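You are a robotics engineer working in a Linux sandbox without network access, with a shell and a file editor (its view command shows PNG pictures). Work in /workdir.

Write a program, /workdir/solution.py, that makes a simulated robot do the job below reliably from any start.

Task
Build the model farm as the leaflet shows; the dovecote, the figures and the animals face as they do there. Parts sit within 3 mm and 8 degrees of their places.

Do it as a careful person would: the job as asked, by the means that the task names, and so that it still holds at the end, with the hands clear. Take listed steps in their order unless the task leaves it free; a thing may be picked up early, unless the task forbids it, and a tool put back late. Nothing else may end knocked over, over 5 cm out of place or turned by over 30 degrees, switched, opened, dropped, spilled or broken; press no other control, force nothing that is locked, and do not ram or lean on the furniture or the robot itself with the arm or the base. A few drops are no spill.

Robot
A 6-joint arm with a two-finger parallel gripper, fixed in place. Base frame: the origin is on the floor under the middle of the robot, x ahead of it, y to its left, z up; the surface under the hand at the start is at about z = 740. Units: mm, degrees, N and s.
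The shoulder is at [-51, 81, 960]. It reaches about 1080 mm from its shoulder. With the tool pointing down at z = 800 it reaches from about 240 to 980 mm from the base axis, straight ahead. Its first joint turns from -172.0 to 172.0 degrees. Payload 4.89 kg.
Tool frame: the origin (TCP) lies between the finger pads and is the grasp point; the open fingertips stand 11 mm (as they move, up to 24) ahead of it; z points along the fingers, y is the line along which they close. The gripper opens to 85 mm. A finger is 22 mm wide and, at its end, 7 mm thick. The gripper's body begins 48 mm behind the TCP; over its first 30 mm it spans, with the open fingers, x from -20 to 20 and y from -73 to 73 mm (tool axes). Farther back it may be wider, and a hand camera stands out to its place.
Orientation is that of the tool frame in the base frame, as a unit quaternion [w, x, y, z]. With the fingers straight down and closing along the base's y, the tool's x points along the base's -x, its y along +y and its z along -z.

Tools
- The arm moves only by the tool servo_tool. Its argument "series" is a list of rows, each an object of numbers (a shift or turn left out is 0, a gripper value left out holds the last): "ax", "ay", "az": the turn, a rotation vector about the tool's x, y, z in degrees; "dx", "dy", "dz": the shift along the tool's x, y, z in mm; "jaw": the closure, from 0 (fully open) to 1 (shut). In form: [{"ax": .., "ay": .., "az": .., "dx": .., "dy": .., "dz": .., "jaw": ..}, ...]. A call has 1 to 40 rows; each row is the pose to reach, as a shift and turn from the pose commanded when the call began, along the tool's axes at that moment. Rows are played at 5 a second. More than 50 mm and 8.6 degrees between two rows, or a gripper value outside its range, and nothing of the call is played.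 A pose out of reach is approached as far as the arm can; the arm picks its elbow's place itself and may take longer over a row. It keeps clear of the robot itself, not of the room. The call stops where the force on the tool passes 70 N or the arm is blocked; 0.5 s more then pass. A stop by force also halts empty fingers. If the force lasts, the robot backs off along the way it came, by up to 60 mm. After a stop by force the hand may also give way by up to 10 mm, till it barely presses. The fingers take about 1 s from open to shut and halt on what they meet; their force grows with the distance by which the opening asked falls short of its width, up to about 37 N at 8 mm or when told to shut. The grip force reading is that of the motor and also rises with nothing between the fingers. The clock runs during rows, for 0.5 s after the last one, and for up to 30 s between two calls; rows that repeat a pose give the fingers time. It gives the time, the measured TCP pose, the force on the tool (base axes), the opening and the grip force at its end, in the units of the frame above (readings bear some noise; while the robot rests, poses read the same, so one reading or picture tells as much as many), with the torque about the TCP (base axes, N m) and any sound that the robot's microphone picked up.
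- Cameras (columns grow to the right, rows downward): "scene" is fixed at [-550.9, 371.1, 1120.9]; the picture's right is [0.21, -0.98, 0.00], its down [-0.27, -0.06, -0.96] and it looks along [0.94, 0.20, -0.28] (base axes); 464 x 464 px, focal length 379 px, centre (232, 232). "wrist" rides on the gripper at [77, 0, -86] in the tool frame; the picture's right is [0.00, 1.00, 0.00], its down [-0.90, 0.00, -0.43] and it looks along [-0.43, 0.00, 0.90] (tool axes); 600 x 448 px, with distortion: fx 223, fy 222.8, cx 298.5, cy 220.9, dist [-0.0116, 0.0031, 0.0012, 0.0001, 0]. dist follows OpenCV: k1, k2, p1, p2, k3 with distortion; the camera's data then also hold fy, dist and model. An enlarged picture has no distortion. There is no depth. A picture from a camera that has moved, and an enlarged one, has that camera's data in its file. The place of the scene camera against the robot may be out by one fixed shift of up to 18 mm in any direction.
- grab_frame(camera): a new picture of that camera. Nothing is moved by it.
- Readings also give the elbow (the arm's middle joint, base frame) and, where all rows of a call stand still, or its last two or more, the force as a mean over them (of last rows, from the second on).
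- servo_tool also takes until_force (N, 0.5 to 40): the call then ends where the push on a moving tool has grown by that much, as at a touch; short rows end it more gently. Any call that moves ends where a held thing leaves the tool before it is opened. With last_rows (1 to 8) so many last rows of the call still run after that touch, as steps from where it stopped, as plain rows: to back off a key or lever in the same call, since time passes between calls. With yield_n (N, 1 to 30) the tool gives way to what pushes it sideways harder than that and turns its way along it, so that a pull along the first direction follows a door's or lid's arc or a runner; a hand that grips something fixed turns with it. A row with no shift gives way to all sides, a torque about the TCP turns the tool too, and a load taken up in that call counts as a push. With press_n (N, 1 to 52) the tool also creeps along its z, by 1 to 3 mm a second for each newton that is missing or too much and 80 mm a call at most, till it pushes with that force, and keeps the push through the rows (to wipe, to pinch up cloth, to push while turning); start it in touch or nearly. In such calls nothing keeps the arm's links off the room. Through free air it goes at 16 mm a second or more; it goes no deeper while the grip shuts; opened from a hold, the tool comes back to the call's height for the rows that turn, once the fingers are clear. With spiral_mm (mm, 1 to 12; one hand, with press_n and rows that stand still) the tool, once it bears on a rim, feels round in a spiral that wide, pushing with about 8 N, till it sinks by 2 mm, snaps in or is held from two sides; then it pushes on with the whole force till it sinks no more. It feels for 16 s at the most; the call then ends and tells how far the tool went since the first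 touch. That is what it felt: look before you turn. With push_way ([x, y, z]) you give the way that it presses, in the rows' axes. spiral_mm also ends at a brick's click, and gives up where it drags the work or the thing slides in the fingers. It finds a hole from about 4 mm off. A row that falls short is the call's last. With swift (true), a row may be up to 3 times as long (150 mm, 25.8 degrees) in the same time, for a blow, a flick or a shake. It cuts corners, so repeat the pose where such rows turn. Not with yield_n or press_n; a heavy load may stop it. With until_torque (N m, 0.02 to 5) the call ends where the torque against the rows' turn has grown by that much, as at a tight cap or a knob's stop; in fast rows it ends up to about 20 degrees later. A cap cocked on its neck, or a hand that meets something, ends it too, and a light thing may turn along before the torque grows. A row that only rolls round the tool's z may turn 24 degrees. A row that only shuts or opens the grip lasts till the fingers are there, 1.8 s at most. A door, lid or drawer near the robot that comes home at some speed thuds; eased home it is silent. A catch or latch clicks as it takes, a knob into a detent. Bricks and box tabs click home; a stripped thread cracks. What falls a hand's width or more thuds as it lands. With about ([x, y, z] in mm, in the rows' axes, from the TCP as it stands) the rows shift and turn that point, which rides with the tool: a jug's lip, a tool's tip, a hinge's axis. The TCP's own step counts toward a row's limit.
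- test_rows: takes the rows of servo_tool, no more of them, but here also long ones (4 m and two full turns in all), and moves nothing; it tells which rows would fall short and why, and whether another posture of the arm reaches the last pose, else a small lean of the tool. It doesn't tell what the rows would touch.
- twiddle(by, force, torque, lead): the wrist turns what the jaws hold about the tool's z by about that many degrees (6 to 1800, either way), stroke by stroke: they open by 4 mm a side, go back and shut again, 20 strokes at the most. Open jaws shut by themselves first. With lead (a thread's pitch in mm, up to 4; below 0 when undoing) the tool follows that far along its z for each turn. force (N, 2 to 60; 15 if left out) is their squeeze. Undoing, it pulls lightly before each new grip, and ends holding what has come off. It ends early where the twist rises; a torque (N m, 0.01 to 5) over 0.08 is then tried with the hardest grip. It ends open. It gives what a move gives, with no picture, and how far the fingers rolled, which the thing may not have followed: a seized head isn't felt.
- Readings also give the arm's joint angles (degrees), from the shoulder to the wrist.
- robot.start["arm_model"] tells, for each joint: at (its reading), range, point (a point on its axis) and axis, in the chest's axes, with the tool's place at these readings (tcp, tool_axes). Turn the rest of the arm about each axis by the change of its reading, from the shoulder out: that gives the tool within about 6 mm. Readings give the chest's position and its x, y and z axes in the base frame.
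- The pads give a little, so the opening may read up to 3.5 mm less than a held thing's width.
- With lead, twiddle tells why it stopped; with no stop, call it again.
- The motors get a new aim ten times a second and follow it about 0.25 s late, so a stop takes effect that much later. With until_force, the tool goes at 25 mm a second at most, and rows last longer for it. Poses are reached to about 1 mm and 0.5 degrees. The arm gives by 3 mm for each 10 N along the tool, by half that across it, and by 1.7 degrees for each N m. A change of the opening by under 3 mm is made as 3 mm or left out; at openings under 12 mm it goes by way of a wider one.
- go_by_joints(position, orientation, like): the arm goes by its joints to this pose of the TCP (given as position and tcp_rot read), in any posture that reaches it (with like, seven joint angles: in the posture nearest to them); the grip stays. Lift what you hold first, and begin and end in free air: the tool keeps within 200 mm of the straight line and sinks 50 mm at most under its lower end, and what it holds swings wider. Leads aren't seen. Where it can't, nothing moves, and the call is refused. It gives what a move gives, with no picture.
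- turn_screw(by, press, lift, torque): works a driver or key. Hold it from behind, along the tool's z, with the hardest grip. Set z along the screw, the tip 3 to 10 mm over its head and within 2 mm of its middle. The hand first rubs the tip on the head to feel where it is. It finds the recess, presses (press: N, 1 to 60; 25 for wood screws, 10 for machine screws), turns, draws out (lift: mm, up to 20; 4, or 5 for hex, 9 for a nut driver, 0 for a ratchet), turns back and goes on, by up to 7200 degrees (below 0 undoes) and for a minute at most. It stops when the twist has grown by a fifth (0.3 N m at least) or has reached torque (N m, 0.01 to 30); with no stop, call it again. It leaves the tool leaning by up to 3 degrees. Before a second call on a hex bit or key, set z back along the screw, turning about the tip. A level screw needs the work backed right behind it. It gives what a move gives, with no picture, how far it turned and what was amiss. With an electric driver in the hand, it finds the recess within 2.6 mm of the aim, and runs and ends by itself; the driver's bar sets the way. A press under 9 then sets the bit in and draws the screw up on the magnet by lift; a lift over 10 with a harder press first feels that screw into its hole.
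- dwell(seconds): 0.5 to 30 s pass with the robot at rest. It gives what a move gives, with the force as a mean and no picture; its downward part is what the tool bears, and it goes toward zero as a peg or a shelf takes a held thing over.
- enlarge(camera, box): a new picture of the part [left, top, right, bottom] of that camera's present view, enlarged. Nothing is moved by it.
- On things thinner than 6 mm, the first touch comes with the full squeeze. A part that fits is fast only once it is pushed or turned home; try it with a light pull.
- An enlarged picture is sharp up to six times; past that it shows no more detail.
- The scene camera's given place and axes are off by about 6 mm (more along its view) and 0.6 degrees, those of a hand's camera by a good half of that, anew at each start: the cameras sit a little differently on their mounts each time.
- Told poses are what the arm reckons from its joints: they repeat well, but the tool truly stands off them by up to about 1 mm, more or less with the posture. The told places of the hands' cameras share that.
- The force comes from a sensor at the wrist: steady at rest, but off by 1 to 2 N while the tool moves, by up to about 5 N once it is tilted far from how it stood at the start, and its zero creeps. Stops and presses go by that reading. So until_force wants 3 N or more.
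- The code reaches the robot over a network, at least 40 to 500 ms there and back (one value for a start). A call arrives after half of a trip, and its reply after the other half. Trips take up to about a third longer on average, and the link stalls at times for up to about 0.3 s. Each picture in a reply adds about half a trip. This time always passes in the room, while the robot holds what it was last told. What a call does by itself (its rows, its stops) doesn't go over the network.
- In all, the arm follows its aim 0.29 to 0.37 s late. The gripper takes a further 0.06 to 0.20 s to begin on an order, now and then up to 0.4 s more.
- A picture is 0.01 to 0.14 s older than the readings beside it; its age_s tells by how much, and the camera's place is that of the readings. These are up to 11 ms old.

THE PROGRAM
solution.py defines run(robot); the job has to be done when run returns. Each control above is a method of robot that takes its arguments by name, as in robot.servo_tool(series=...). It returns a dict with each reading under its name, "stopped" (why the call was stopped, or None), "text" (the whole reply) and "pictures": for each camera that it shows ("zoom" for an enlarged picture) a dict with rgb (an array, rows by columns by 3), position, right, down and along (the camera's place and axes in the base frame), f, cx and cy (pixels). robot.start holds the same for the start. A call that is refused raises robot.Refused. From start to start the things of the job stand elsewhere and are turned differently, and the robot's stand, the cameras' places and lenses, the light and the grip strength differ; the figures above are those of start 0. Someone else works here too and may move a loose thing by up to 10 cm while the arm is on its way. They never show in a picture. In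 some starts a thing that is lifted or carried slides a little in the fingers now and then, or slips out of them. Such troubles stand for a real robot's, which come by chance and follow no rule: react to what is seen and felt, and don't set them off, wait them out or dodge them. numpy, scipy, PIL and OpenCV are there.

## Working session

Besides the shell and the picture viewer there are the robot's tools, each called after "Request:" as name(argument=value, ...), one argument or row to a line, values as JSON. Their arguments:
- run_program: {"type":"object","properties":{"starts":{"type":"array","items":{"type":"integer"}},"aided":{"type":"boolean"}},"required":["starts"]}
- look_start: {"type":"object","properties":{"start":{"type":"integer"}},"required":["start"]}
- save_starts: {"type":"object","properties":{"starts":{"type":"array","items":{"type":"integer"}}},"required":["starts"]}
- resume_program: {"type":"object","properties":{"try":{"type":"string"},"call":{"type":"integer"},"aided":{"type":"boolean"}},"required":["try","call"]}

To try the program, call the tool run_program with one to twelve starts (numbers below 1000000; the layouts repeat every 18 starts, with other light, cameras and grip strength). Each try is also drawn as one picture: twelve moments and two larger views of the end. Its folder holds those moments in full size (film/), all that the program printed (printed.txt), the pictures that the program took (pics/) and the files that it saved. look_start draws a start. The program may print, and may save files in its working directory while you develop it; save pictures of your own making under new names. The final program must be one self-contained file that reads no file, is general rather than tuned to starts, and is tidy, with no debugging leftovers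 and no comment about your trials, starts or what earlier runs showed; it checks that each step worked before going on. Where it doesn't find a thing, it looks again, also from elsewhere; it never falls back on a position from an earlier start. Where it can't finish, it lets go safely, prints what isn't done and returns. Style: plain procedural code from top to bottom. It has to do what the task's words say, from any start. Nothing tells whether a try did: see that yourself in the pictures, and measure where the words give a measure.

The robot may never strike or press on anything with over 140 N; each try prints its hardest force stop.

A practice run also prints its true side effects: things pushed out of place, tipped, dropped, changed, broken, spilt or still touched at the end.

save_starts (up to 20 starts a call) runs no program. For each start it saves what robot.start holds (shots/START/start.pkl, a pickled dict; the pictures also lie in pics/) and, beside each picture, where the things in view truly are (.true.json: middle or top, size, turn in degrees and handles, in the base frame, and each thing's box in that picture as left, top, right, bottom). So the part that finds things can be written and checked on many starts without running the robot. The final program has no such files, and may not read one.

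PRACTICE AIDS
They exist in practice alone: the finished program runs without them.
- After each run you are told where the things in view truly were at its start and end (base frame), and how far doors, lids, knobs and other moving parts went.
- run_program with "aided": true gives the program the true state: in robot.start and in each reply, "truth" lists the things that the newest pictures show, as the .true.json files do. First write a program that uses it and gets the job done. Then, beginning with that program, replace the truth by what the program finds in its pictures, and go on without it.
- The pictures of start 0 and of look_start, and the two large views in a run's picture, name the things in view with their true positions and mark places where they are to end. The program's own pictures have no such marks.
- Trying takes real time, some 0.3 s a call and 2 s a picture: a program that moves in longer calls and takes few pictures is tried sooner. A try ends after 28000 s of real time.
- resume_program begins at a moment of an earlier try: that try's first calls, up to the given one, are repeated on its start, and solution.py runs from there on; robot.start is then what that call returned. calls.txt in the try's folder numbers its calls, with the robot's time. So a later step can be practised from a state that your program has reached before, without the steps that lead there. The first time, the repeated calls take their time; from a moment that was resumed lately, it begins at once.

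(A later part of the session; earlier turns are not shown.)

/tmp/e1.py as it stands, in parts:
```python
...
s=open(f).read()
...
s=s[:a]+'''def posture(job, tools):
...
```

```bash
sed -n 1701,2102p /workdir/solution.py
```

```text
        return False
    turned, part.pose = angle(T[:3, 0], part.pose[:3, 0]) > 45, T
    return not turned


def let_go(job, gap):
    """Opens the fingers and draws the hand back till it is clear of everything."""
    set_jaw(job, gap)
    map_heights(job)
    back = job.tool @ pose(-45 * Z)
    clear = clear_of_all(job, back, 85)
    move(job, glide(job, job.tool, back, 9) + glide(job, back, clear, 20) + [clear] * 2)


def release(job, part, gap):
    part.last = job.tool @ job.held
    let_go(job, min(gap, 85))


def hover(job, tool, gap):
    """Travels to a pose a little way back from this one, with the fingers so far open. Tells whether it got there."""
    map_heights(job)
    return travel(job, clear_of_all(job, tool @ pose(-45 * Z), gap), gap)


def grasp(job, tool, deeper=0):
    """Goes in to a pose, and so much deeper if there is room, and shuts the fingers. Tells whether it got there."""
    back, near, end = (tool @ pose(depth * Z) for depth in (-45, -4, deeper))
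    if move(job, glide(job, job.tool, back, 5) + glide(job, back, near, 5) + [near], until_force=5):
        move(job, glide(job, job.tool, end, 1) + [end] * 2, until_force=5)
    there = (inverse(tool) @ job.tool)[2, 3] > -1.5
    if there:
        set_jaw(job, 0)
    return there


def pick_up(job, part, plan, tries):
    """Grips a part and lifts it, if it is still where it was seen, and tells whether it did. job.held is then its pose
    in the tool's frame."""
    gap = min(plan.width + plan.spare, 85)
    if not hover(job, part.pose @ plan.grip, gap):
        part.failed.append(plan.grip)
        return False
    view = picture_of(job, part.kind, part.pose, 12)
    if not still_there(job, part, view, max(.35, .68 - .08 * tries), (1.5, 1.5, .1, .1, .1, 2)):
        return False
    tool = part.pose @ plan.grip
    there = grasp(job, tool, 2.5 if plan.width < 8 else 0)
    if not there or not -6 < job.gap - plan.width < 3.5 or job.gap < 2:
        part.failed.append(plan.grip)
        let_go(job, gap)
        lose(part)
        return False
    off = inverse(job.tool) @ tool
    job.held = pose(off[:3, 3] * (1, 0, 1)) @ turn(Y, turn_vector(off)[1]) @ inverse(plan.grip)
    job.hold = job.gap
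    lose(part)
    map_heights(job)
    move(job, [raised(job.tool, height) for height in (2, 5, 9, 14, 20, 20)])
    return True


def slide(job, part, shift):
    """Presses on a part with the shut fingertips and draws it along the ground."""
    points = apply(part.pose, part.kind.body.skin.at)
    middle = apply(part.pose, part.kind.centre)
    top = np.r_[middle[:2], points[np.linalg.norm((points - middle)[:, :2], axis=1) < 8, 2].max()]
    tools = np.array([pose(top + Z * 11 * np.sin(np.radians(abs(lean)))) @ turn(Z, yaw) @ turn(Y, 180 + lean)
                      @ pose(-finger_tip(0) * Z) for yaw in range(0, 360, 15) for lean in (0, -15, 15, -30, 30)])
    costs = sum(room_cost(job, pose(step + 3 * Z) @ tools, np.zeros(len(tools), int), {0: 0})[0]
                for step in (0 * X, shift))
    tool, shares = tools[costs.argmin()], np.r_[0, np.linspace(0, 1, min(5 + int(np.linalg.norm(shift) / 2), 34)), 1]
    part.pose = pose(shift) @ part.pose
    lose(part)
    if np.isfinite(costs).any() and travel(job, clear_of_all(job, raised(tool, 25), job.gap), 0):
        if go(job, raised(tool, 5), stride=5, until_force=4) and feel(job, -Z, [.7] * 14, 3):
            move(job, [pose(shift * share) @ job.tool for share in shares], press_n=5, push_way=downwards(job))
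        go(job, raised(job.tool, 50), stride=10)


def downwards(job):
    return (-Z @ job.aim[:3, :3]).round(4).tolist()


def sinking(job):
    """The way in which a part slides between the pads, in the tool's frame."""
    return unit(np.multiply(downwards(job), (1, 0, 1)))


def holding(job):
    return job.gap > max(job.hold - 3.5, 1.5)


def height_over(job, held, goal):
    return (job.tool @ held - goal)[2, 3]


def fit_held(job, kind, held, view, give=1.):
    """Fits a held part's pose in the tool's frame to a view. Gives a merit and the pose. The merit is the share of
    matched edges; where few edges show, it stays near the middle."""
    twist = 1.5 if kind.build in (finial, cypress, *FIGURES) else .7
    rock = 3 if kind.build is sheep else .7
    T, shares = fit_pose(kind.true, job.tool @ held, [view], obstacles(job), (1.5 * give, 1.5, 1, .7, .5),
                         (give, .6, .5 * give ** 2, rock, 2 * give, twist), job.tool)
    count = len(outline(kind.true, T, view, obstacles(job) + view.hand)[0])
    return (np.nan_to_num(shares[0]) * count + .6 * 20) / (count + 20), inverse(job.tool) @ T


def far_slips(job, kind, view):
    """Of all poses to which the held part may have slid and swung between the pads, the few that suit a view best."""
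    shifts = np.array([pose((x, 0, z)) for x in range(-24, 25, 3) for z in range(-3, 58, 3)])
    poses = np.vstack([shifts @ turn(Y, swing) @ job.held for swing in range(-48, 49, 6)])
    x, y, z = spread(poses, kind.body.skin.at[:600]).T
    padded = (np.abs(x) < 11) & (np.abs(z - finger_tip(job.gap) + PAD / 2) < PAD / 2)
    poses = poses[np.abs(np.where(padded, y, -99).max(0) - np.where(padded, y, 99).min(0) - job.gap) < 3]
    prepare(job, [view], [])
    return distinct(kind, poses, WEIGHTS @ likeness(job, kind, job.tool @ poses, [view], 80, 3))


def see_held(job, kind, view, gauged):
    """How the held part sits in the hand, as a view shows it: a merit and the pose.

    As a rule it sits as it did, but it may have slid and swung. If its height has just been gauged, after it failed
    to go in, then a swing or a shift to the side is likely.
    """
    fits = [fit_held(job, kind, job.held, view)]
    if gauged or fits[0][0] < .8:
        shifts = np.outer((0, -3, 3), np.cross(Y, sinking(job))) if gauged else np.outer((0, 4, 8), sinking(job))
        guesses = [pose(shift) @ turn(Y, swing) @ job.held for shift in shifts for swing in (0, -7, 7)]
        fits += [fit_held(job, kind, guess, view, 1.6) for guess in guesses + far_slips(job, kind, view)]
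    doubts = [(.06 if gauged and abs(height_over(job, T, job.tool @ job.held)) < 2.5 else .16)
              + .15 * (distance(kind, job.held, T) > FAR) + (merit < .68) for merit, T in fits[1:]]
    best = np.argmax([merit - doubt for (merit, _), doubt in zip(fits, [0] + doubts)])
    return fits[best]


def see_seat(job, place, T, view):
    """The share of a place's edges that a view shows, and by how much the place lies off its expected pose. T is the
    pose of the part that is to go there."""
    others = [(part.kind.shape, part.pose, 1.5) for part in job.parts
              if part.pose is not None and part.kind.build not in place.bearers] + [(place.kind.shape, T, .6)]
    U, shares = fit_pose(place.seat, job.plate, [view], others, (3, 2, 1.3, .8, .5),
                         (1.2, 1.2, .15, .01, .01, .7 if place.bearers else .1), raised(place.pose, place.kind.depth))
    seat = U @ inverse(job.plate) if shares[0] > .5 else np.eye(4)
    return shares[0], seat


def carry(job, kind, goal, gauged=False):
    """Takes the held part over its goal, so high that it hits nothing if it slides down in the fingers, and looks at
    it there. Tells whether it got there and sits about as it did."""
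    before, load = job.held, apply(job.held, kind.cloud)
    load = np.vstack([load, load + Z * max(finger_tip(job.gap) - load[:, 2].min() - 10, 0)])
    tool = goal @ inverse(job.held)
    tool = raised(tool, 18 - headroom(job.wide[-1:], tool[None], np.vstack([hand(round(job.gap)).cloud, load]))[0, 0])
    if not (any(holding(job) and travel(job, tool, load=load) for _ in range(3)) and holding(job)):
        return False
    merit, job.held = see_held(job, kind, picture_of(job, kind, job.tool @ job.held, 20), gauged)
    return merit > .35 and distance(kind, before, job.held) < FAR


def spare_spot(job, part):
    """A pose on open ground in which the held part can be left with the least turning, or None."""
    grips = [(inverse(job.held), round(job.gap))]
    rests = sorted(part.kind.rests, key=lambda down: -down @ job.held[2, :3])
    spots = (free_spot(job, part, down, grips, grips) for down in rests)
    return next((spot for spot in spots if spot is not None), None)


def put_down(job, part, goal):
    """Lowers the held part to a pose on open ground. If none is given, or the part has slid too far for it, it goes to
    a spare spot."""
    for _ in range(3):
        goal = spare_spot(job, part) if goal is None and holding(job) else goal
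        if goal is not None and carry(job, part.kind, goal):
            target = raised(goal, 9) @ inverse(job.held)
            if move(job, glide(job, job.tool, target, 4) + [target], until_force=4):
                feel(job, -Z, [.7] * 28 + [2] * 30, 3)
            part.pose = raised(job.tool @ job.held, -height_over(job, job.held, goal))
            return
        goal = None
    if holding(job):
        feel(job, -Z, [2] * 150, 3)


def touch_down(job, goal, depth):
    """Lowers the held part towards its goal till it meets something, slowly at the socket's rim and floor."""
    seat, height = goal @ inverse(job.held), height_over(job, job.held, goal)
    over = raised(seat, height)
    move(job, glide(job, job.tool, over, 2)[:-1] + [over] * 2)
    heights = np.r_[height:depth + 2.5:-1.3, depth + 2.5:depth - 2:-.6, depth - 2.5:1.5:-1, 1.5:-5:-.6]
    if move(job, [raised(seat, level) for level in heights[heights < height]], until_force=4):
        feel(job, -Z, [.8] * 15)


def lift_off(job, height):
    move(job, [raised(job.aim, rise) for rise in np.linspace(1, height, 4)])


def line_up(job, place, goal):
    """Lowers the held part till it is just over its place, and looks at both. Gives the goal as it is seen there, or
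    None if the place is not as it should be."""
    kind = place.kind
    over = raised(goal, kind.depth + 9) @ inverse(job.held)
    move(job, glide(job, job.tool, over, 4) + [over] * 2, until_force=4)
    if blind(job, job.tool[None], goal[:3, 3] + (kind.depth + 9) * Z)[0] or not holding(job):
        return goal
    view = picture_of(job, kind, job.tool @ job.held, 26)
    job.held = fit_held(job, kind, job.held, view)[1]
    share, seat = see_seat(job, place, job.tool @ job.held, view)
    return None if share < .5 and place.tries < 3 else seat @ goal


def insert(job, depth, felt, goal, firm, attempt):
    """Leads the held part from just over its goal into it. Tells whether it went in, both by its pose in the hand as
    it is seen and as it was felt.

    The first two attempts go straight in, and in the second a firm grip feels round in a spiral; later ones try spot
    after spot.
    """
    for number, shift in enumerate(HOPS[:1 if attempt < 2 else None]):
        if number:
            lift_off(job, depth + 4.5 - min(height_over(job, job.held, goal), depth))
        if holding(job):
            touch_down(job, pose(shift @ job.farm[:3, :3]) @ goal, depth)
        left = height_over(job, job.held, goal)
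        if holding(job) and 1.5 < left < (depth + 9 if firm and attempt < 2 else depth - 4):
            spiral = {"spiral_mm": 2.5} if attempt == 1 and left > depth - 4 else {}
            move(job, [job.aim] * 5, press_n=8, push_way=downwards(job), **spiral)
        left = max(height_over(job, job.held, goal), height_over(job, felt, goal))
        if not holding(job) or left < depth / 2 - .5:
            return holding(job) and left > -5
    return False


def gauge(job, goal, depth):
    """Touches the rim beside a socket with the held part, to feel how far this has sunk in the fingers. Tells whether
    the rim is about where it should be."""
    lift_off(job, depth + 5 - min(height_over(job, job.held, goal), 0))
    goals = np.array([pose(apply(turn(Z, heading), 4.5 * X)) @ goal for heading in (45, 135, 225, 315)])
    costs = room_cost(job, raised(goals, depth) @ inverse(job.held), np.full(4, round(job.gap)), {0: 0})[0]
    touch_down(job, goals[costs.argmin()], depth)
    early = height_over(job, job.held, goal) - depth
    if 1.2 < early < FAR:
        job.held = pose(sinking(job) * early / (sinking(job) @ downwards(job))) @ job.held
    return -5 < early < FAR


def set_in(job, place, plan):
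    """Carries the held part to its place and sets it in. Gives its pose there, or None if it did not go in."""
    kind = place.kind
    for attempt in range(4):
        felt = job.held
        goal = line_up(job, place, plan.goal) if carry(job, kind, plan.goal, attempt % 2) else None
        if goal is None or insert(job, kind.depth, felt, goal, kind.grips.flaws[plan.number] < 5, attempt):
            return goal
        job.held = felt
        if attempt == 3 or not holding(job) or not gauge(job, goal, kind.depth):
            return None


def check_place(job, part):
    """Looks whether the plate has moved and whether a part that was just let go of stands in its place."""
    lawn = cube((*part.pose[:2, 3] * .6, 10), (110, 80, 10))
    view = snap(job, np.vstack([apply(part.pose, part.kind.corners), lawn]))
    track_plate(job, [view])
    still_there(job, part, view, .6, (1, 1, .5, .5, .5, 2))


def straighten(job, part, place):
    """Stands the leaning canopy upright in its holes, by a pinch across its eaves."""
    grips = part.kind.grips
    map_heights(job, part)
    costs = room_cost(job, place.pose @ grips.tools, grips.widths, {16: 0})[0] + grips.flaws
    costs[(np.abs(grips.tools[:, 1, 1]) < .99) | (grips.widths < 20)] = np.inf
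    grip, gap = grips.tools[costs.argmin()], grips.widths[costs.argmin()] + 18
    if np.isfinite(costs).any() and hover(job, place.pose @ grip, gap):
        view = picture_of(job, part.kind, place.pose, 24)
        grasp(job, see_seat(job, place, part.pose, view)[1] @ place.pose @ grip)
        let_go(job, gap)
        part.pose = place.pose
        check_place(job, part)


def carry_out(job, part, place, plan):
    """Takes a part to a rest or into its place, as planned."""
    if not pick_up(job, part, plan, place.tries):
        return
    if not plan.final:
        put_down(job, part, plan.goal)
        release(job, part, plan.width + 12)
        return
    part.pose = set_in(job, place, plan)
    if part.pose is None:
        part.failed.append(plan.grip)
        put_down(job, part, None)
        release(job, part, plan.width + 12)
        for spot in (apply(part.last, part.kind.centre), 0 * X):
            look_around(job, spot, 140)
        return
    release(job, part, plan.width + 6)
    check_place(job, part)
    for _ in range(4):
        if part.kind.build is canopy and part is sitter(job, place) and angle(part.pose[:3, 2], Z) > 3:
            straighten(job, part, place)


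def empty_places(job):
    return [place for place in job.places if sitter(job, place) is None]


def loose_parts(job):
    seated = [sitter(job, place) for place in job.places]
    return [part for part in job.parts if all(part is not other for other in seated)]


def on_plate(job, part):
    points = apply(inverse(job.plate) @ part.pose, part.kind.cloud)
    return (np.abs(points[:, :2] - (-5, 0)) < (147, 80)).all(1).any()


def shift_one(job, parts, place):
    """Moves one of the parts towards the place that is due, or aside if it belongs elsewhere. If none can be gripped,
    one is slid to where it can. Tells whether there was a way."""
    homes = [next(home for home in empty_places(job) if home.kind is part.kind) for part in parts]
    plans = [(find_plan(job, part, home, home is not place), part) for part, home in zip(parts, homes)]
    plans = [(plan, part) for plan, part in plans if plan is not None]
    if plans:
        plan, part = min(plans, key=lambda entry: entry[0].cost)
        carry_out(job, part, place, plan)
        return True
    for part, home in zip(parts, homes):
        shift = find_slide(job, part, home)
        if shift is not None:
            slide(job, part, shift)
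            return True
    return False


def fill(job, place):
    """Makes one move towards filling a place. Whatever has fallen on the plate is taken off it first."""
    for part in loose_parts(job):
        if (part.kind is place.kind or part.pose is not None and on_plate(job, part)) and not recover(job, part):
            place.tries += 3
    known = [part for part in loose_parts(job) if part.pose is not None]
    fallen, due = [part for part in known if on_plate(job, part)], [part for part in known if part.kind is place.kind]
    if not (sitter(job, place) or shift_one(job, fallen, place) or shift_one(job, due, place)):
        place.tries += 2
        close_in(job)
        for part in due:
            lose(part)


# --------------------------------------------------------------------------------------------------------------- job

TRIES = 11  # for each place


def begin(robot):
    """The state of the job. Until the plate is found, the farm's frame is the base frame."""
    start = robot.start
    job = SimpleNamespace(robot=robot, farm=np.eye(4), mount=np.zeros(7), lens=make_view(start["pictures"]["wrist"]),
                          furniture=solid(furniture()), hold=0, held=None, stand=None,
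                          shoulder=np.add(start["chest position"], start["arm_model"]["point"][0]))
    read(job, start)
    job.aim, job.camera = job.tool, inverse(job.told) @ job.lens.told
    set_leaflet(job, pose((152, 132, TABLE)), 575)  # all the room that it may take
    lawn = model(plate(), area=1e4)
    job.lawn, job.plate = trimmed(lawn, lawn.rim.at[:, 2] > PLATE_TOP - 1), np.eye(4)
    job.parts, job.places = make_parts(job.lawn)
    seams = model([(WOOD, points) for _, points in furniture() + plate()[1:]], area=1e5).rim.at
    job.seams = seams[(seams[:, 2] > TABLE - 1) & (seams[:, 1] < 200)]
    return job


def finished(job):
    """Tells whether all places are filled, or the one that is due has had all its tries."""
    return all(place.tries > TRIES for place in empty_places(job)[:1])


def fill_places(job):
    """Fills the places in the leaflet's order, as long as there is hope."""
    while not finished(job):
        place = empty_places(job)[0]
        place.tries += 1
        fill(job, place)


def run(robot):
    job = begin(robot)
    if not calibrate(job):
        print("Not done: the base plate was not found.")
        return
    job.stand = find_leaflet(survey(job, (-140, -40, 90), (-160, 25)))
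    for part in job.parts:
        recover(job, part)
    for _ in range(3):
        fill_places(job)
        look_around(job, np.zeros(2), 140)
        if finished(job):
            break
    missing = [place.kind.name for place in empty_places(job)]
    print("Not done: " + ", ".join(missing) if missing else "The farm is built.")
```

Request:
run_program(
  starts=[5401,5404,5407,5410,5413,5416],
  aided=false,
)

```text
start 5401: the program ran to its end; ended at 1043 s after 468 calls; force stops 0; side effects: none; picture: runs/031_start5401/film.png
truly, at the start (base frame, mm): long barn wall middle [460.0, 721.0, 789.0], turned -45.0 degrees; short barn wall middle [378.0, 803.0, 789.0], turned -45.0 degrees; short barn wall middle [274.0, 738.0, 789.0], turned -27.0 degrees; barn post middle [375.0, 707.0, 788.0], turned -45.0 degrees; barn post middle [410.0, 672.0, 788.0], turned -45.0 degrees; clay donkey middle [451.0, 631.0, 780.0], turned -45.0 degrees; barn beam middle [420.0, 352.0, 758.0], turned -48.0 degrees; barn roof middle [330.0, 572.0, 779.0], turned 68.0 degrees; dovecote foot middle [799.0, 361.0, 782.0], turned -45.0 degrees; dovecote loft middle [677.0, 230.0, 777.0], turned 132.0 degrees; dovecote roof middle [656.0, 126.0, 775.0], turned -2.0 degrees; brass finial middle [503.0, 339.0, 773.0], turned -53.0 degrees; model cypress middle [919.0, 262.0, 807.0], turned -45.0 degrees; model cypress middle [870.0, 212.0, 807.0], turned -45.0 degrees; model well middle [856.0, 304.0, 768.0], turned -45.0 degrees; well canopy middle [726.0, 34.0, 763.0], turned -25.0 degrees
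truly, at the end (base frame, mm): long barn wall middle [594.0, 572.0, 799.0], turned -45.0 degrees; short barn wall middle [613.0, 509.0, 799.0], turned 135.0 degrees; short barn wall middle [530.0, 592.0, 799.0], turned -45.0 degrees; barn post middle [501.0, 562.0, 798.0], turned 45.0 degrees; barn post middle [584.0, 479.0, 798.0], turned -135.0 degrees; clay donkey middle [563.0, 539.0, 790.0], turned -45.0 degrees; barn beam middle [543.0, 521.0, 831.0], turned -45.0 degrees; barn roof middle [569.0, 547.0, 857.0], turned -45.0 degrees; dovecote foot middle [685.0, 445.0, 792.0], turned -45.0 degrees; dovecote loft middle [685.0, 446.0, 839.0], turned -45.0 degrees; dovecote roof middle [685.0, 445.0, 879.0], turned -45.0 degrees; brass finial middle [686.0, 445.0, 912.0], turned 144.0 degrees; model cypress middle [730.0, 416.0, 817.0], turned 45.0 degrees; model cypress middle [661.0, 495.0, 817.0], turned -135.0 degrees; model well middle [598.0, 401.0, 778.0], turned -45.0 degrees; well canopy middle [598.0, 401.0, 808.0], turned 135.0 degrees
The farm is built.

start 5404: the program ran to its end; ended at 1052 s after 411 calls; force stops 0; side effects: none; picture: runs/031_start5404/film.png
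truly, at the start (base frame, mm): long barn wall middle [354.0, 686.0, 789.0], turned -45.0 degrees; short barn wall middle [223.0, 841.0, 746.0], turned 135.0 degrees; short barn wall middle [113.0, 723.0, 746.0], turned 81.0 degrees; barn post middle [269.0, 672.0, 788.0], turned -45.0 degrees; barn post middle [304.0, 636.0, 788.0], turned -45.0 degrees; clay donkey middle [345.0, 596.0, 780.0], turned -45.0 degrees; barn beam middle [293.0, 349.0, 758.0], turned 113.0 degrees; barn roof middle [220.0, 563.0, 779.0], turned -78.0 degrees; dovecote foot middle [693.0, 325.0, 782.0], turned -45.0 degrees; dovecote loft middle [527.0, 187.0, 777.0], turned -45.0 degrees; dovecote roof middle [583.0, 124.0, 775.0], turned -45.0 degrees; brass finial middle [414.0, 349.0, 773.0], turned 14.0 degrees; model cypress middle [813.0, 226.0, 807.0], turned -45.0 degrees; model cypress middle [764.0, 177.0, 807.0], turned -45.0 degrees; model well middle [750.0, 269.0, 768.0], turned -45.0 degrees; well canopy middle [657.0, 17.0, 759.0], turned -83.0 degrees
truly, at the end (base frame, mm): long barn wall middle [487.0, 537.0, 799.0], turned -45.0 degrees; short barn wall middle [507.0, 474.0, 799.0], turned -45.0 degrees; short barn wall middle [424.0, 557.0, 799.0], turned 135.0 degrees; barn post middle [394.0, 527.0, 798.0], turned -135.0 degrees; barn post middle [478.0, 443.0, 798.0], turned 45.0 degrees; clay donkey middle [458.0, 503.0, 790.0], turned -45.0 degrees; barn beam middle [437.0, 485.0, 831.0], turned -45.0 degrees; barn roof middle [463.0, 513.0, 857.0], turned 135.0 degrees; dovecote foot middle [580.0, 410.0, 792.0], turned -45.0 degrees; dovecote loft middle [579.0, 409.0, 839.0], turned -45.0 degrees; dovecote roof middle [580.0, 409.0, 879.0], turned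 45.0 degrees; brass finial middle [579.0, 410.0, 912.0], turned -99.0 degrees; model cypress middle [554.0, 460.0, 817.0], turned -135.0 degrees; model cypress middle [624.0, 380.0, 817.0], turned -135.0 degrees; model well middle [493.0, 366.0, 778.0], turned -45.0 degrees; well canopy middle [493.0, 366.0, 808.0], turned 135.0 degrees
The farm is built.

start 5407: the program ran to its end; ended at 1001 s after 393 calls; force stops 0; side effects: none; picture: runs/031_start5407/film.png
truly, at the start (base frame, mm): long barn wall middle [354.0, 686.0, 789.0], turned -45.0 degrees; short barn wall middle [214.0, 818.0, 746.0], turned 58.0 degrees; short barn wall middle [219.0, 714.0, 789.0], turned -45.0 degrees; barn post middle [269.0, 672.0, 788.0], turned -45.0 degrees; barn post middle [304.0, 636.0, 788.0], turned -45.0 degrees; clay donkey middle [345.0, 596.0, 780.0], turned -45.0 degrees; barn beam middle [287.0, 396.0, 758.0], turned -53.0 degrees; barn roof middle [205.0, 549.0, 779.0], turned 28.0 degrees; dovecote foot middle [693.0, 325.0, 782.0], turned -45.0 degrees; dovecote loft middle [527.0, 187.0, 777.0], turned -45.0 degrees; dovecote roof middle [548.0, 94.0, 775.0], turned -100.0 degrees; brass finial middle [486.0, 226.0, 773.0], turned -76.0 degrees; model cypress middle [813.0, 226.0, 807.0], turned -45.0 degrees; model cypress middle [764.0, 177.0, 807.0], turned -45.0 degrees; model well middle [750.0, 269.0, 768.0], turned -45.0 degrees; well canopy middle [621.0, 43.0, 759.0], turned -91.0 degrees
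truly, at the end (base frame, mm): long barn wall middle [488.0, 537.0, 799.0], turned -45.0 degrees; short barn wall middle [507.0, 474.0, 799.0], turned -45.0 degrees; short barn wall middle [424.0, 557.0, 799.0], turned -45.0 degrees; barn post middle [478.0, 444.0, 798.0], turned 45.0 degrees; barn post middle [394.0, 527.0, 798.0], turned -135.0 degrees; clay donkey middle [457.0, 504.0, 790.0], turned -45.0 degrees; barn beam middle [436.0, 485.0, 831.0], turned 135.0 degrees; barn roof middle [463.0, 513.0, 857.0], turned -45.0 degrees; dovecote foot middle [580.0, 410.0, 792.0], turned -45.0 degrees; dovecote loft middle [579.0, 410.0, 839.0], turned -45.0 degrees; dovecote roof middle [579.0, 410.0, 879.0], turned 45.0 degrees; brass finial middle [580.0, 410.0, 912.0], turned -86.0 degrees; model cypress middle [554.0, 459.0, 817.0], turned -46.0 degrees; model cypress middle [624.0, 380.0, 817.0], turned -135.0 degrees; model well middle [493.0, 366.0, 778.0], turned -45.0 degrees; well canopy middle [492.0, 365.0, 808.0], turned 135.0 degrees
The farm is built.

start 5410: the program ran to its end; ended at 971 s after 383 calls; force stops 0; side effects: none; picture: runs/031_start5410/film.png
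truly, at the start (base frame, mm): long barn wall middle [283.0, 615.0, 789.0], turned -45.0 degrees; short barn wall middle [201.0, 697.0, 789.0], turned -45.0 degrees; short barn wall middle [102.0, 606.0, 789.0], turned -59.0 degrees; barn post middle [198.0, 601.0, 788.0], turned -45.0 degrees; barn post middle [233.0, 566.0, 788.0], turned -45.0 degrees; clay donkey middle [274.0, 525.0, 780.0], turned -45.0 degrees; barn beam middle [312.0, 185.0, 758.0], turned 128.0 degrees; barn roof middle [127.0, 443.0, 779.0], turned -102.0 degrees; dovecote foot middle [622.0, 255.0, 782.0], turned -45.0 degrees; dovecote loft middle [456.0, 117.0, 777.0], turned -45.0 degrees; dovecote roof middle [513.0, 53.0, 775.0], turned -45.0 degrees; brass finial middle [360.0, 257.0, 773.0], turned -73.0 degrees; model cypress middle [742.0, 156.0, 807.0], turned -45.0 degrees; model cypress middle [693.0, 106.0, 807.0], turned -45.0 degrees; model well middle [679.0, 198.0, 768.0], turned -45.0 degrees; well canopy middle [625.0, -120.0, 747.0], turned 40.0 degrees
truly, at the end (base frame, mm): short barn wall middle [437.0, 403.0, 799.0], turned 135.0 degrees; barn post middle [407.0, 373.0, 798.0], turned -45.0 degrees; barn post middle [323.0, 456.0, 798.0], turned -135.0 degrees; clay donkey middle [387.0, 433.0, 790.0], turned -45.0 degrees; barn beam middle [366.0, 415.0, 831.0], turned -45.0 degrees; barn roof middle [392.0, 441.0, 857.0], turned 135.0 degrees; dovecote foot middle [509.0, 339.0, 792.0], turned -45.0 degrees; dovecote loft middle [508.0, 339.0, 839.0], turned -45.0 degrees; dovecote roof middle [509.0, 339.0, 879.0], turned -45.0 degrees; brass finial middle [509.0, 339.0, 912.0], turned 69.0 degrees; model cypress middle [553.0, 309.0, 817.0], turned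 45.0 degrees; model cypress middle [483.0, 389.0, 817.0], turned -134.0 degrees; model well middle [422.0, 295.0, 778.0], turned -45.0 degrees; well canopy middle [422.0, 295.0, 808.0], turned -45.0 degrees; clay shepherd middle [289.0, 413.0, 796.0], turned -45.0 degrees; clay lavender seller middle [369.0, 333.0, 796.0], turned -46.0 degrees
The farm is built.

start 5413: the program ran to its end; ended at 950 s after 394 calls; force stops 0; side effects: none; picture: runs/031_start5413/film.png
truly, at the start (base frame, mm): long barn wall middle [389.0, 721.0, 789.0], turned -45.0 degrees; short barn wall middle [252.0, 655.0, 789.0], turned -45.0 degrees; short barn wall middle [173.0, 711.0, 789.0], turned -96.0 degrees; barn post middle [304.0, 707.0, 788.0], turned -45.0 degrees; barn post middle [339.0, 672.0, 788.0], turned -45.0 degrees; clay donkey middle [318.0, 520.0, 780.0], turned 43.0 degrees; barn beam middle [416.0, 320.0, 758.0], turned 128.0 degrees; barn roof middle [187.0, 564.0, 779.0], turned -50.0 degrees; dovecote foot middle [728.0, 361.0, 782.0], turned -45.0 degrees; dovecote loft middle [562.0, 223.0, 777.0], turned -45.0 degrees; dovecote roof middle [619.0, 159.0, 775.0], turned -45.0 degrees; brass finial middle [279.0, 438.0, 773.0], turned -121.0 degrees; model cypress middle [849.0, 262.0, 807.0], turned -45.0 degrees; model cypress middle [799.0, 212.0, 807.0], turned -45.0 degrees; model well middle [785.0, 304.0, 768.0], turned -45.0 degrees; well canopy middle [676.0, 45.0, 758.0], turned -101.0 degrees
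truly, at the end (base frame, mm): long barn wall middle [523.0, 573.0, 799.0], turned -45.0 degrees; short barn wall middle [543.0, 509.0, 799.0], turned -45.0 degrees; short barn wall middle [460.0, 592.0, 799.0], turned -45.0 degrees; barn post middle [430.0, 562.0, 798.0], turned 45.0 degrees; barn post middle [513.0, 479.0, 798.0], turned -45.0 degrees; clay donkey middle [493.0, 539.0, 790.0], turned -45.0 degrees; barn beam middle [471.0, 520.0, 831.0], turned 135.0 degrees; barn roof middle [498.0, 549.0, 857.0], turned 135.0 degrees; dovecote foot middle [615.0, 445.0, 792.0], turned -45.0 degrees; dovecote loft middle [615.0, 445.0, 839.0], turned -45.0 degrees; dovecote roof middle [615.0, 446.0, 879.0], turned -45.0 degrees; brass finial middle [615.0, 446.0, 912.0], turned -12.0 degrees; model cypress middle [590.0, 495.0, 817.0], turned 47.0 degrees; model cypress middle [660.0, 416.0, 817.0], turned -135.0 degrees; model well middle [528.0, 401.0, 778.0], turned -45.0 degrees; well canopy middle [528.0, 401.0, 808.0], turned 134.0 degrees
The farm is built.

start 5416: the program ran to its end; ended at 1135 s after 458 calls; force stops 0; side effects: none; picture: runs/031_start5416/film.png
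truly, at the start (base frame, mm): long barn wall middle [283.0, 615.0, 789.0], turned -45.0 degrees; short barn wall middle [201.0, 697.0, 789.0], turned -45.0 degrees; short barn wall middle [78.0, 613.0, 789.0], turned -125.0 degrees; barn post middle [198.0, 601.0, 788.0], turned -45.0 degrees; barn post middle [233.0, 566.0, 788.0], turned -45.0 degrees; clay donkey middle [274.0, 525.0, 780.0], turned -45.0 degrees; barn beam middle [166.0, 281.0, 746.0], turned 137.0 degrees; barn roof middle [179.0, 468.0, 779.0], turned -148.0 degrees; dovecote foot middle [622.0, 255.0, 782.0], turned -45.0 degrees; dovecote loft middle [456.0, 117.0, 777.0], turned -45.0 degrees; dovecote roof middle [513.0, 53.0, 775.0], turned -45.0 degrees; brass finial middle [361.0, 232.0, 773.0], turned 150.0 degrees; model cypress middle [742.0, 156.0, 807.0], turned -45.0 degrees; model cypress middle [693.0, 106.0, 807.0], turned -45.0 degrees; model well middle [679.0, 198.0, 768.0], turned -45.0 degrees; well canopy middle [562.0, -77.0, 763.0], turned -19.0 degrees
truly, at the end (base frame, mm): long barn wall middle [417.0, 467.0, 799.0], turned -45.0 degrees; short barn wall middle [437.0, 403.0, 799.0], turned 135.0 degrees; short barn wall middle [353.0, 486.0, 799.0], turned 135.0 degrees; barn post middle [324.0, 456.0, 798.0], turned -135.0 degrees; barn post middle [407.0, 373.0, 798.0], turned -135.0 degrees; clay donkey middle [386.0, 433.0, 790.0], turned -45.0 degrees; barn beam middle [366.0, 415.0, 831.0], turned 136.0 degrees; barn roof middle [393.0, 443.0, 857.0], turned -45.0 degrees; dovecote foot middle [509.0, 339.0, 792.0], turned -45.0 degrees; dovecote loft middle [510.0, 339.0, 839.0], turned -45.0 degrees; dovecote roof middle [510.0, 340.0, 879.0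], turned -135.0 degrees; brass finial middle [510.0, 341.0, 912.0], turned 38.0 degrees; model cypress middle [553.0, 310.0, 817.0], turned 44.0 degrees; model cypress middle [484.0, 390.0, 817.0], turned -45.0 degrees; model well middle [422.0, 296.0, 778.0], turned -45.0 degrees; well canopy middle [422.0, 295.0, 808.0], turned 135.0 degrees
The farm is built.
```

View /workdir/runs/031_start5401/film.png

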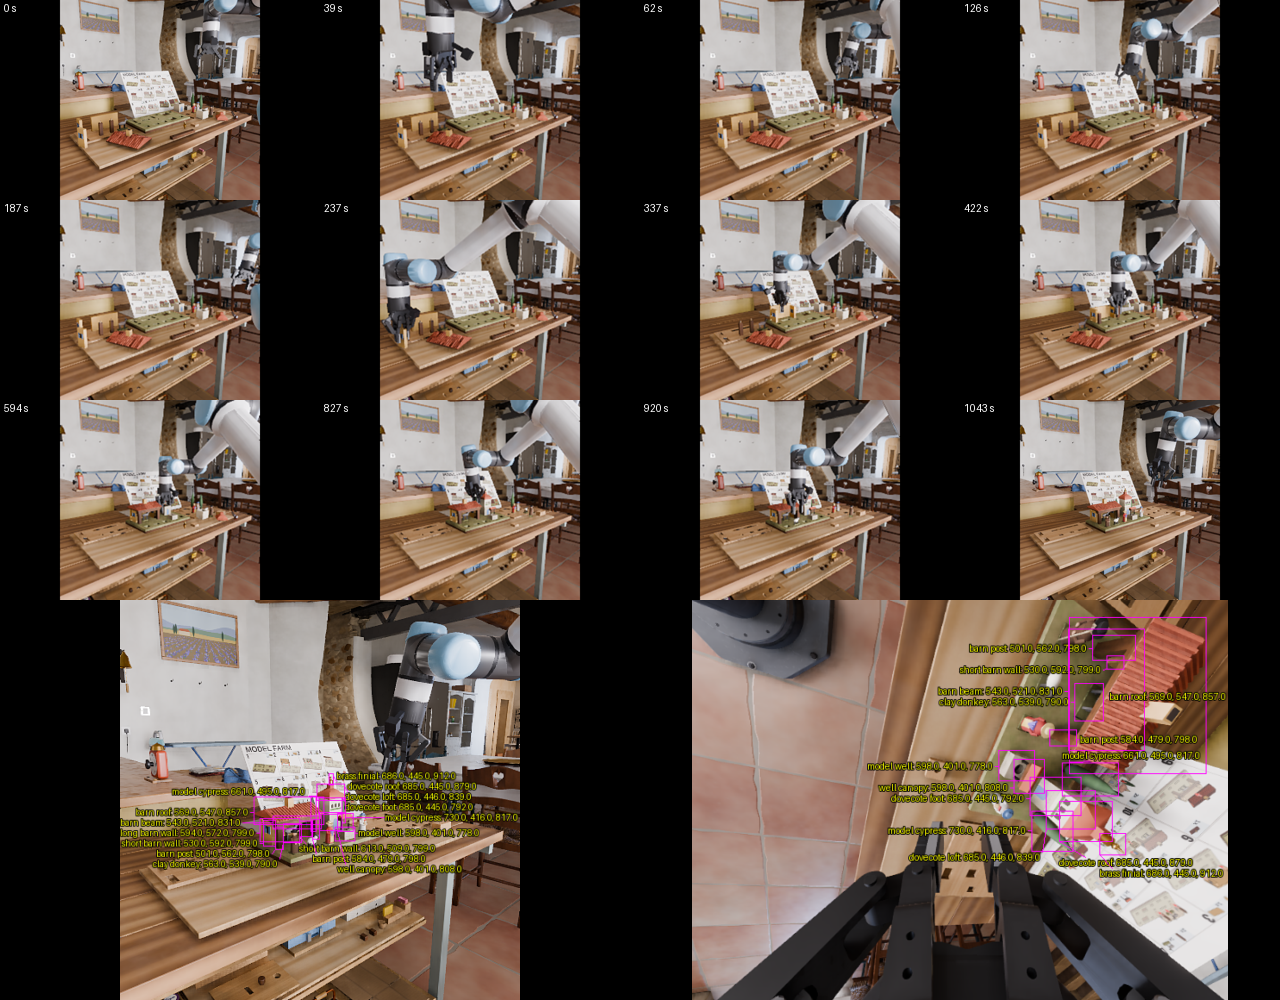

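```bash
cd /workdir/runs/031_start5401; ls; ls film; ls pics | tail -8; python -c "
from PIL import Image
import glob
for f in sorted(glob.glob('film/*'))[-4:]: print(f, Image.open(f).size)
print(Image.open('film.png').size)"
```

```text
calls.txt
film
film.png
pics
printed.txt
solution.py
00_0s.png
01_39s.png
02_62s.png
03_126s.png
04_187s.png
05_237s.png
06_337s.png
07_422s.png
08_594s.png
09_827s.png
10_920s.png
11_1043s.png
514_zoom.json
514_zoom.png
516_zoom.json
516_zoom.png
518_zoom.json
518_zoom.png
520_zoom.json
520_zoom.png
film/08_594s.png (640, 400)
film/09_827s.png (640, 400)
film/10_920s.png (640, 400)
film/11_1043s.png (640, 400)
(1280, 1000)
```

```bash
cd /workdir/dev; cat > ends.py <<'E'
# last front view of each run, turned upright and cropped to the plate
import sys,glob,json,numpy as np,cv2
from PIL import Image
out=[]
for d in sys.argv[2:]:
    f=sorted(glob.glob(d+'/pics/*_zoom.png'),key=lambda s:int(s.split('/')[-1].split('_')[0]))[-1]
    im=np.array(Image.open(f).convert('RGB')); j=json.load(open(f[:-4]+'.json'))
    r,dn=np.array(j['right']),np.array(j['down'])
    ang=np.degrees(np.arctan2(r[2],-dn[2]))
    h,w=im.shape[:2]; s=1.25*900/w
    M=cv2.getRotationMatrix2D((w/2,h/2),ang,s); M[:,2]+=(400-w/2,270-h/2)
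    o=cv2.warpAffine(im,M,(800,540),flags=cv2.INTER_CUBIC)
    cv2.putText(o,d.split('start')[-1],(5,25),0,.9,(255,255,0),2); out.append(o); print(f,im.shape)
while len(out)%2: out.append(0*out[0])
Image.fromarray(np.vstack([np.hstack(out[i:i+2]) for i in range(0,len(out),2)])).save(sys.argv[1])
E
python ends.py m1.png ../runs/031_*; for d in ../runs/031_*; do echo $d; grep -ci "left the tool\|thud" $d/calls.txt; done; head -5 ../runs/031_start5401/calls.txt | cut -c1-300
```

```text
../runs/031_start5401/pics/520_zoom.png (447, 600, 3)
../runs/031_start5404/pics/464_zoom.png (447, 600, 3)
../runs/031_start5407/pics/444_zoom.png (447, 600, 3)
../runs/031_start5410/pics/433_zoom.png (447, 600, 3)
../runs/031_start5413/pics/444_zoom.png (447, 600, 3)
../runs/031_start5416/pics/511_zoom.png (447, 600, 3)
../runs/031_start5401
0
../runs/031_start5404
0
../runs/031_start5407
0
../runs/031_start5410
0
../runs/031_start5413
0
../runs/031_start5416
0
1 4.4 s servo_tool
2 6.7 s servo_tool
3 6.8 s enlarge
4 7.6 s enlarge
5 10.7 s servo_tool
```

View /workdir/dev/m1.png

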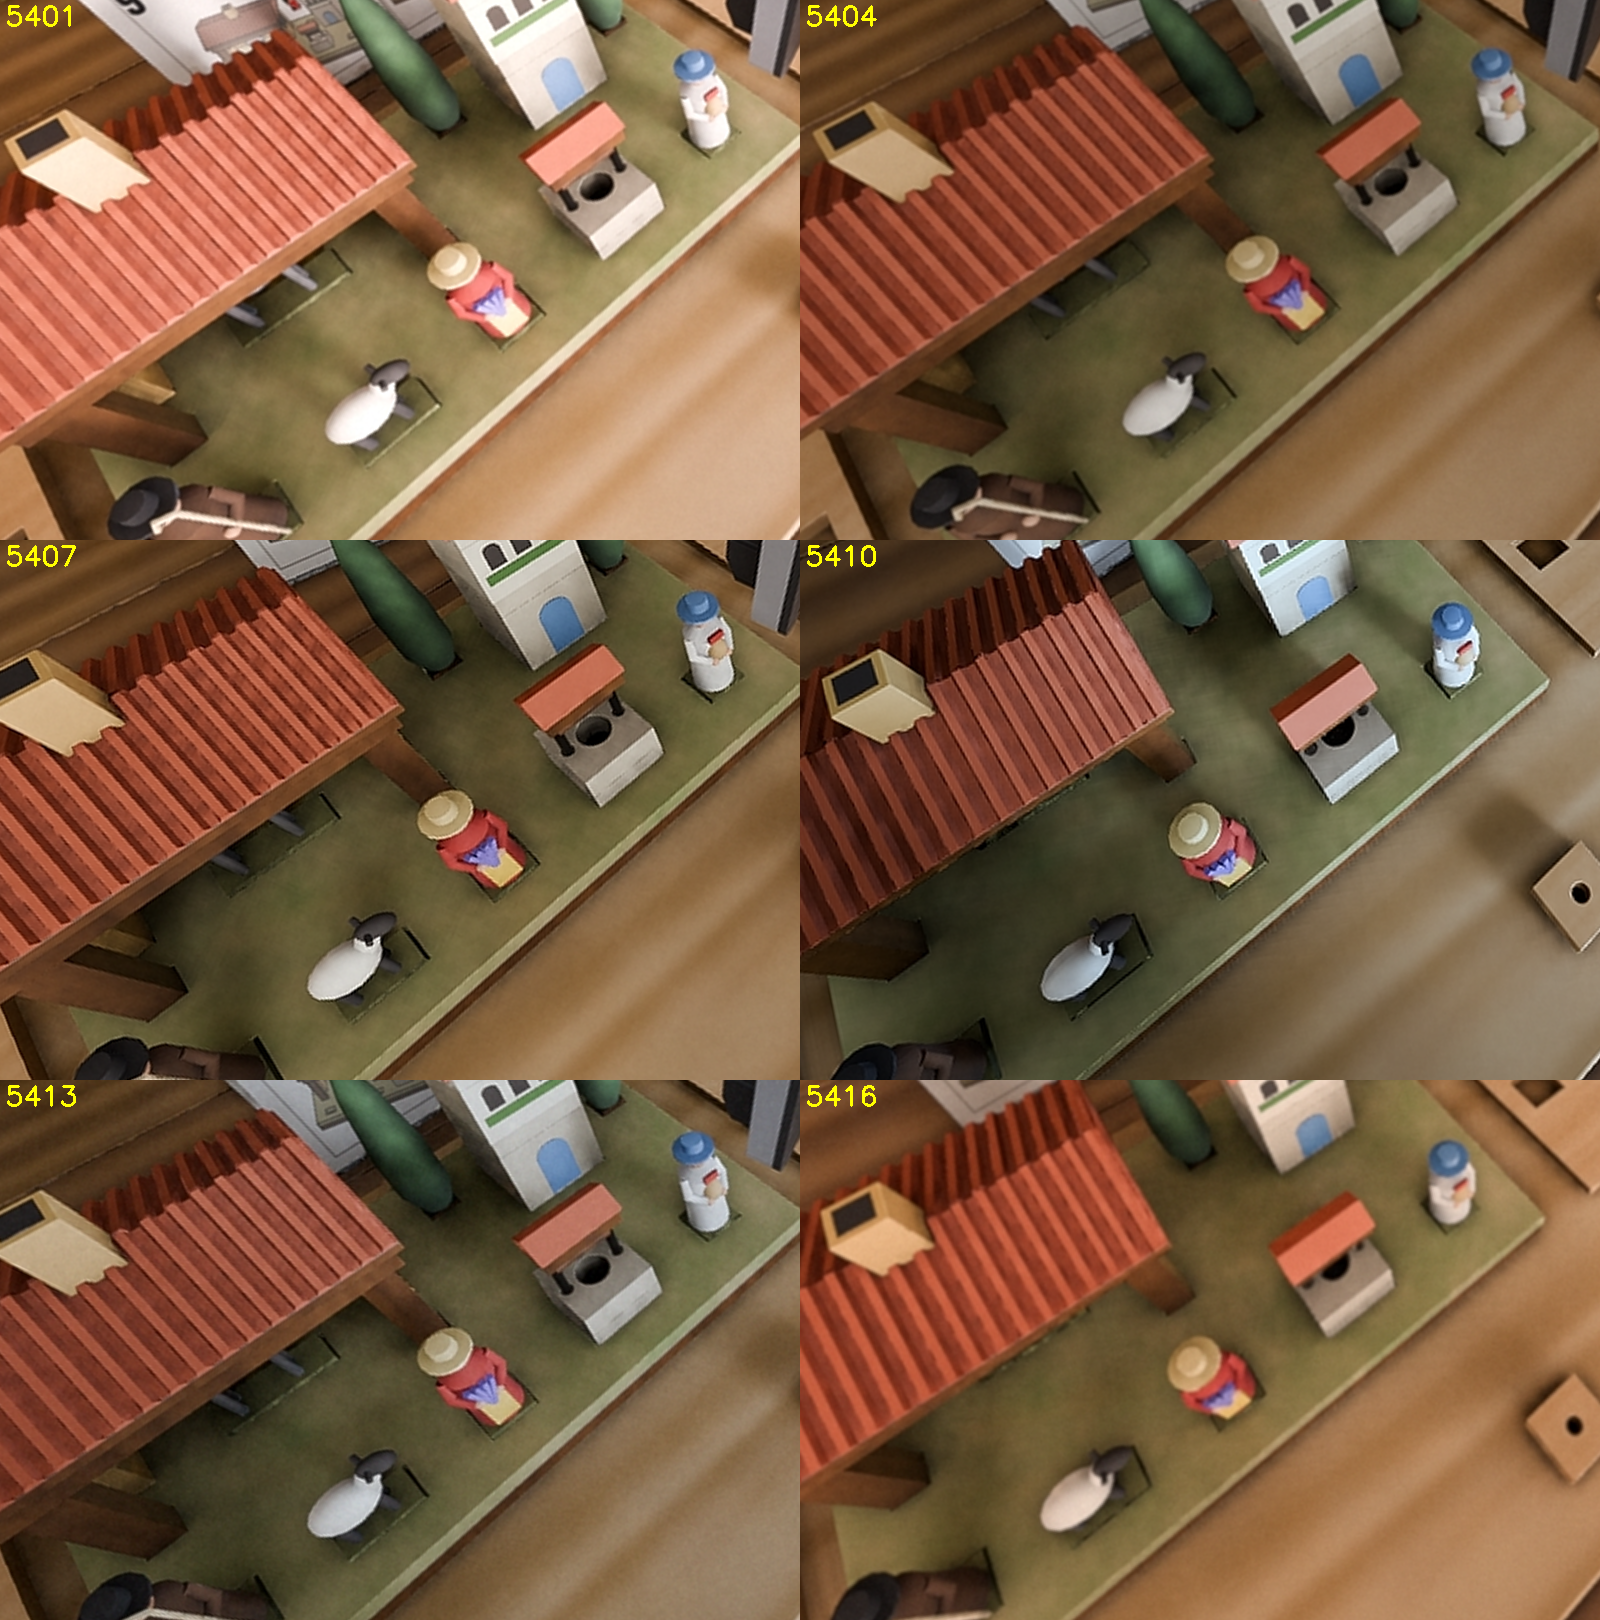

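```bash
cd /workdir/dev; sed -i 's/ang=np.degrees(np.arctan2(r\[2\],-dn\[2\]))/ang=np.degrees(np.arctan2(r[2],-dn[2])); u=np.array([1,-1,0]); ang=np.degrees(np.arctan2(dn@u,r@u))/; s/s=1.25\*900\/w/s=900\/w/; s/(400-w\/2,270-h\/2)/(360-w\/2,235-h\/2)/; s/(800,540)/(720,420)/' ends.py; python ends.py m1.png ../runs/031_* >/dev/null
cat > seq.py <<'E'
# runs of pictures taken from high up (looks) after the first survey, per run
import sys,re
for d in sys.argv[1:]:
    rows=[l.split() for l in open(d+'/calls.txt')]
    s=''.join('E' if r[3]=='enlarge' else 'D' if r[3]=='dwell' else '.' for r in rows)
    print(d.split('start')[-1],[(m.start(),rows[m.start()][1],m.group().count('E')) for m in re.finditer(r'(?:\.{1,2}E){4,}',s)], s.count('D'))
E
python seq.py ../runs/031_*
```

```text
5401 [(4, '10.7', 60), (457, '1027.2', 5)] 0
5404 [(4, '11.6', 34), (400, '1034.0', 5)] 0
5407 [(4, '11.5', 34), (357, '923.3', 7), (382, '982.6', 5)] 0
5410 [(4, '11.5', 34), (372, '953.3', 5)] 0
5413 [(4, '10.8', 34), (250, '588.6', 7), (383, '933.0', 5)] 0
5416 [(4, '11.3', 46), (447, '1117.8', 5)] 0
```

View /workdir/dev/m1.png

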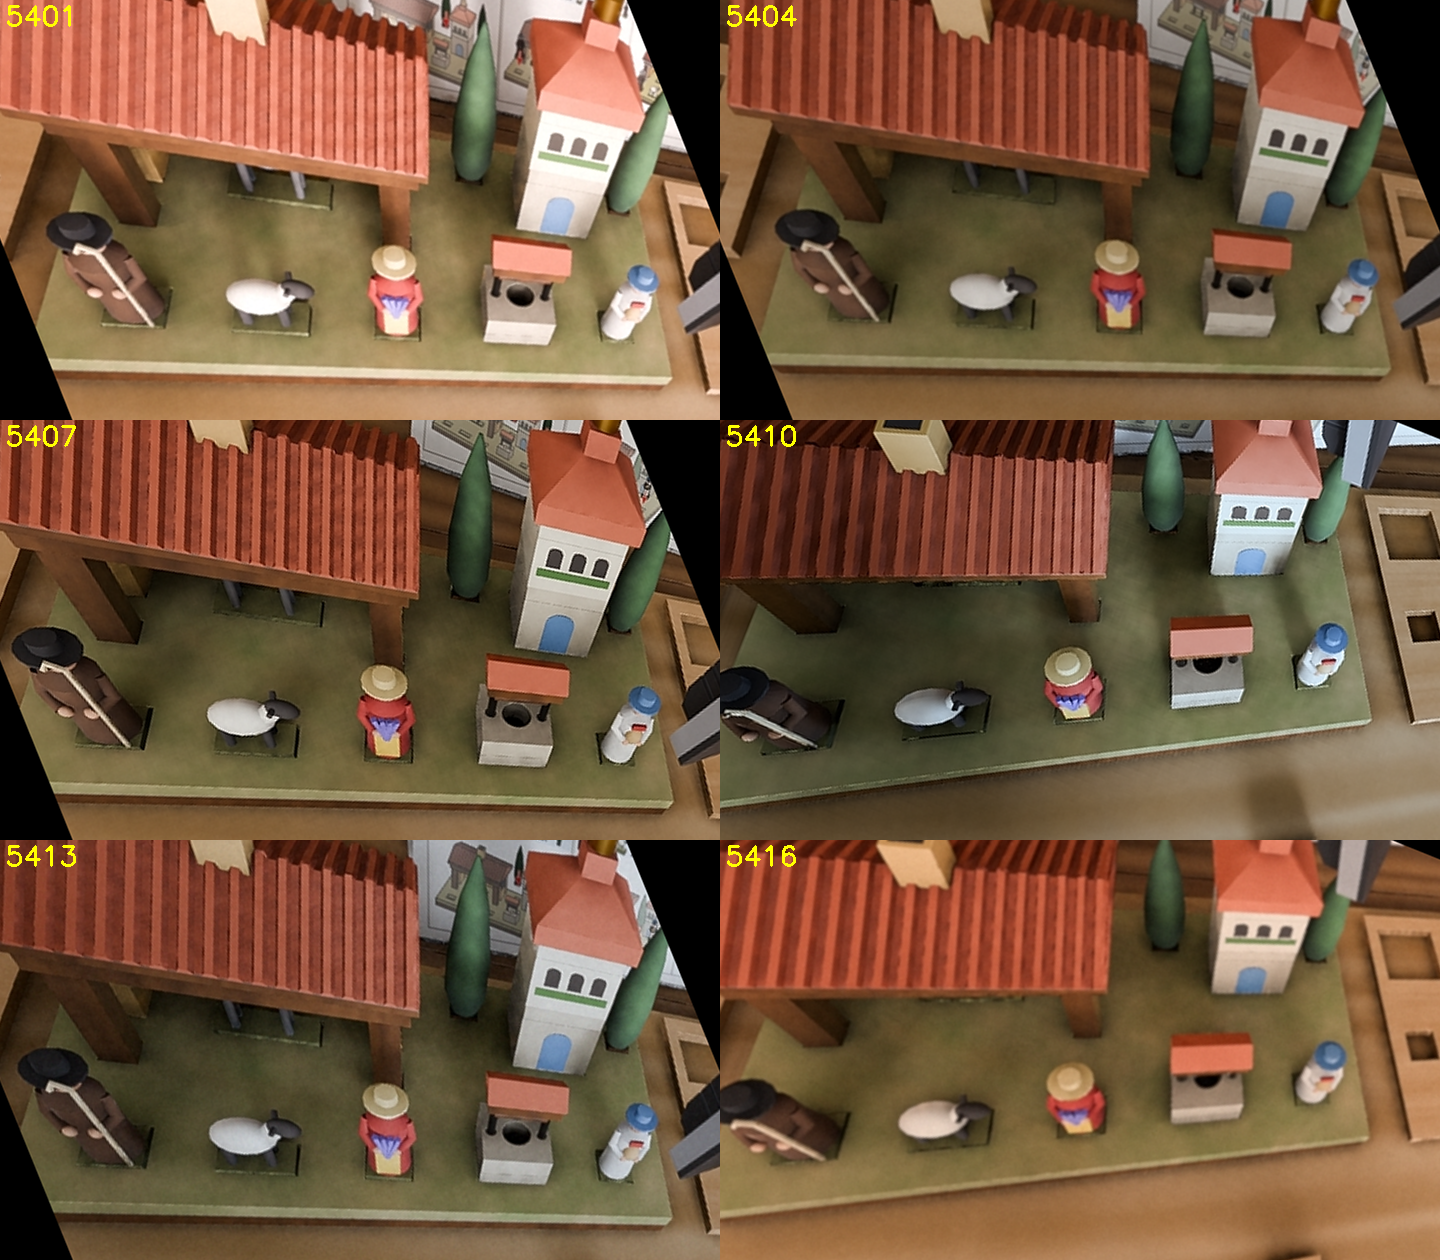

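```bash
cd /workdir/dev; cat > around.py <<'E'
# pictures around a call: around.py OUT RUN:CALL ...
import sys,glob,numpy as np,cv2
from PIL import Image
out=[]
for a in sys.argv[2:]:
    d,c=a.split(':'); d=glob.glob('../runs/*start'+d)[-1]
    rows=[l.split() for l in open(d+'/calls.txt')]
    k=sum(r[3]=='enlarge' for r in rows[:int(c)])
    fs=sorted(glob.glob(d+'/pics/*_zoom.png'),key=lambda s:int(s.split('/')[-1].split('_')[0]))
    es=[r for r in rows if r[3]=='enlarge']
    for i in range(k-1,k+9):
        o=cv2.resize(np.array(Image.open(fs[min(i,len(fs)-1)]).convert('RGB')),(320,240),interpolation=cv2.INTER_AREA)
        cv2.putText(o,d[-4:]+' c'+es[min(i,len(es)-1)][0],(5,18),0,.55,(255,255,0),2); out.append(o)
Image.fromarray(np.vstack([np.hstack(out[i:i+5]) for i in range(0,len(out),5)])).save(sys.argv[1])
E
python around.py m2.png 5407:357 5413:250
```

```text
(no output)
```

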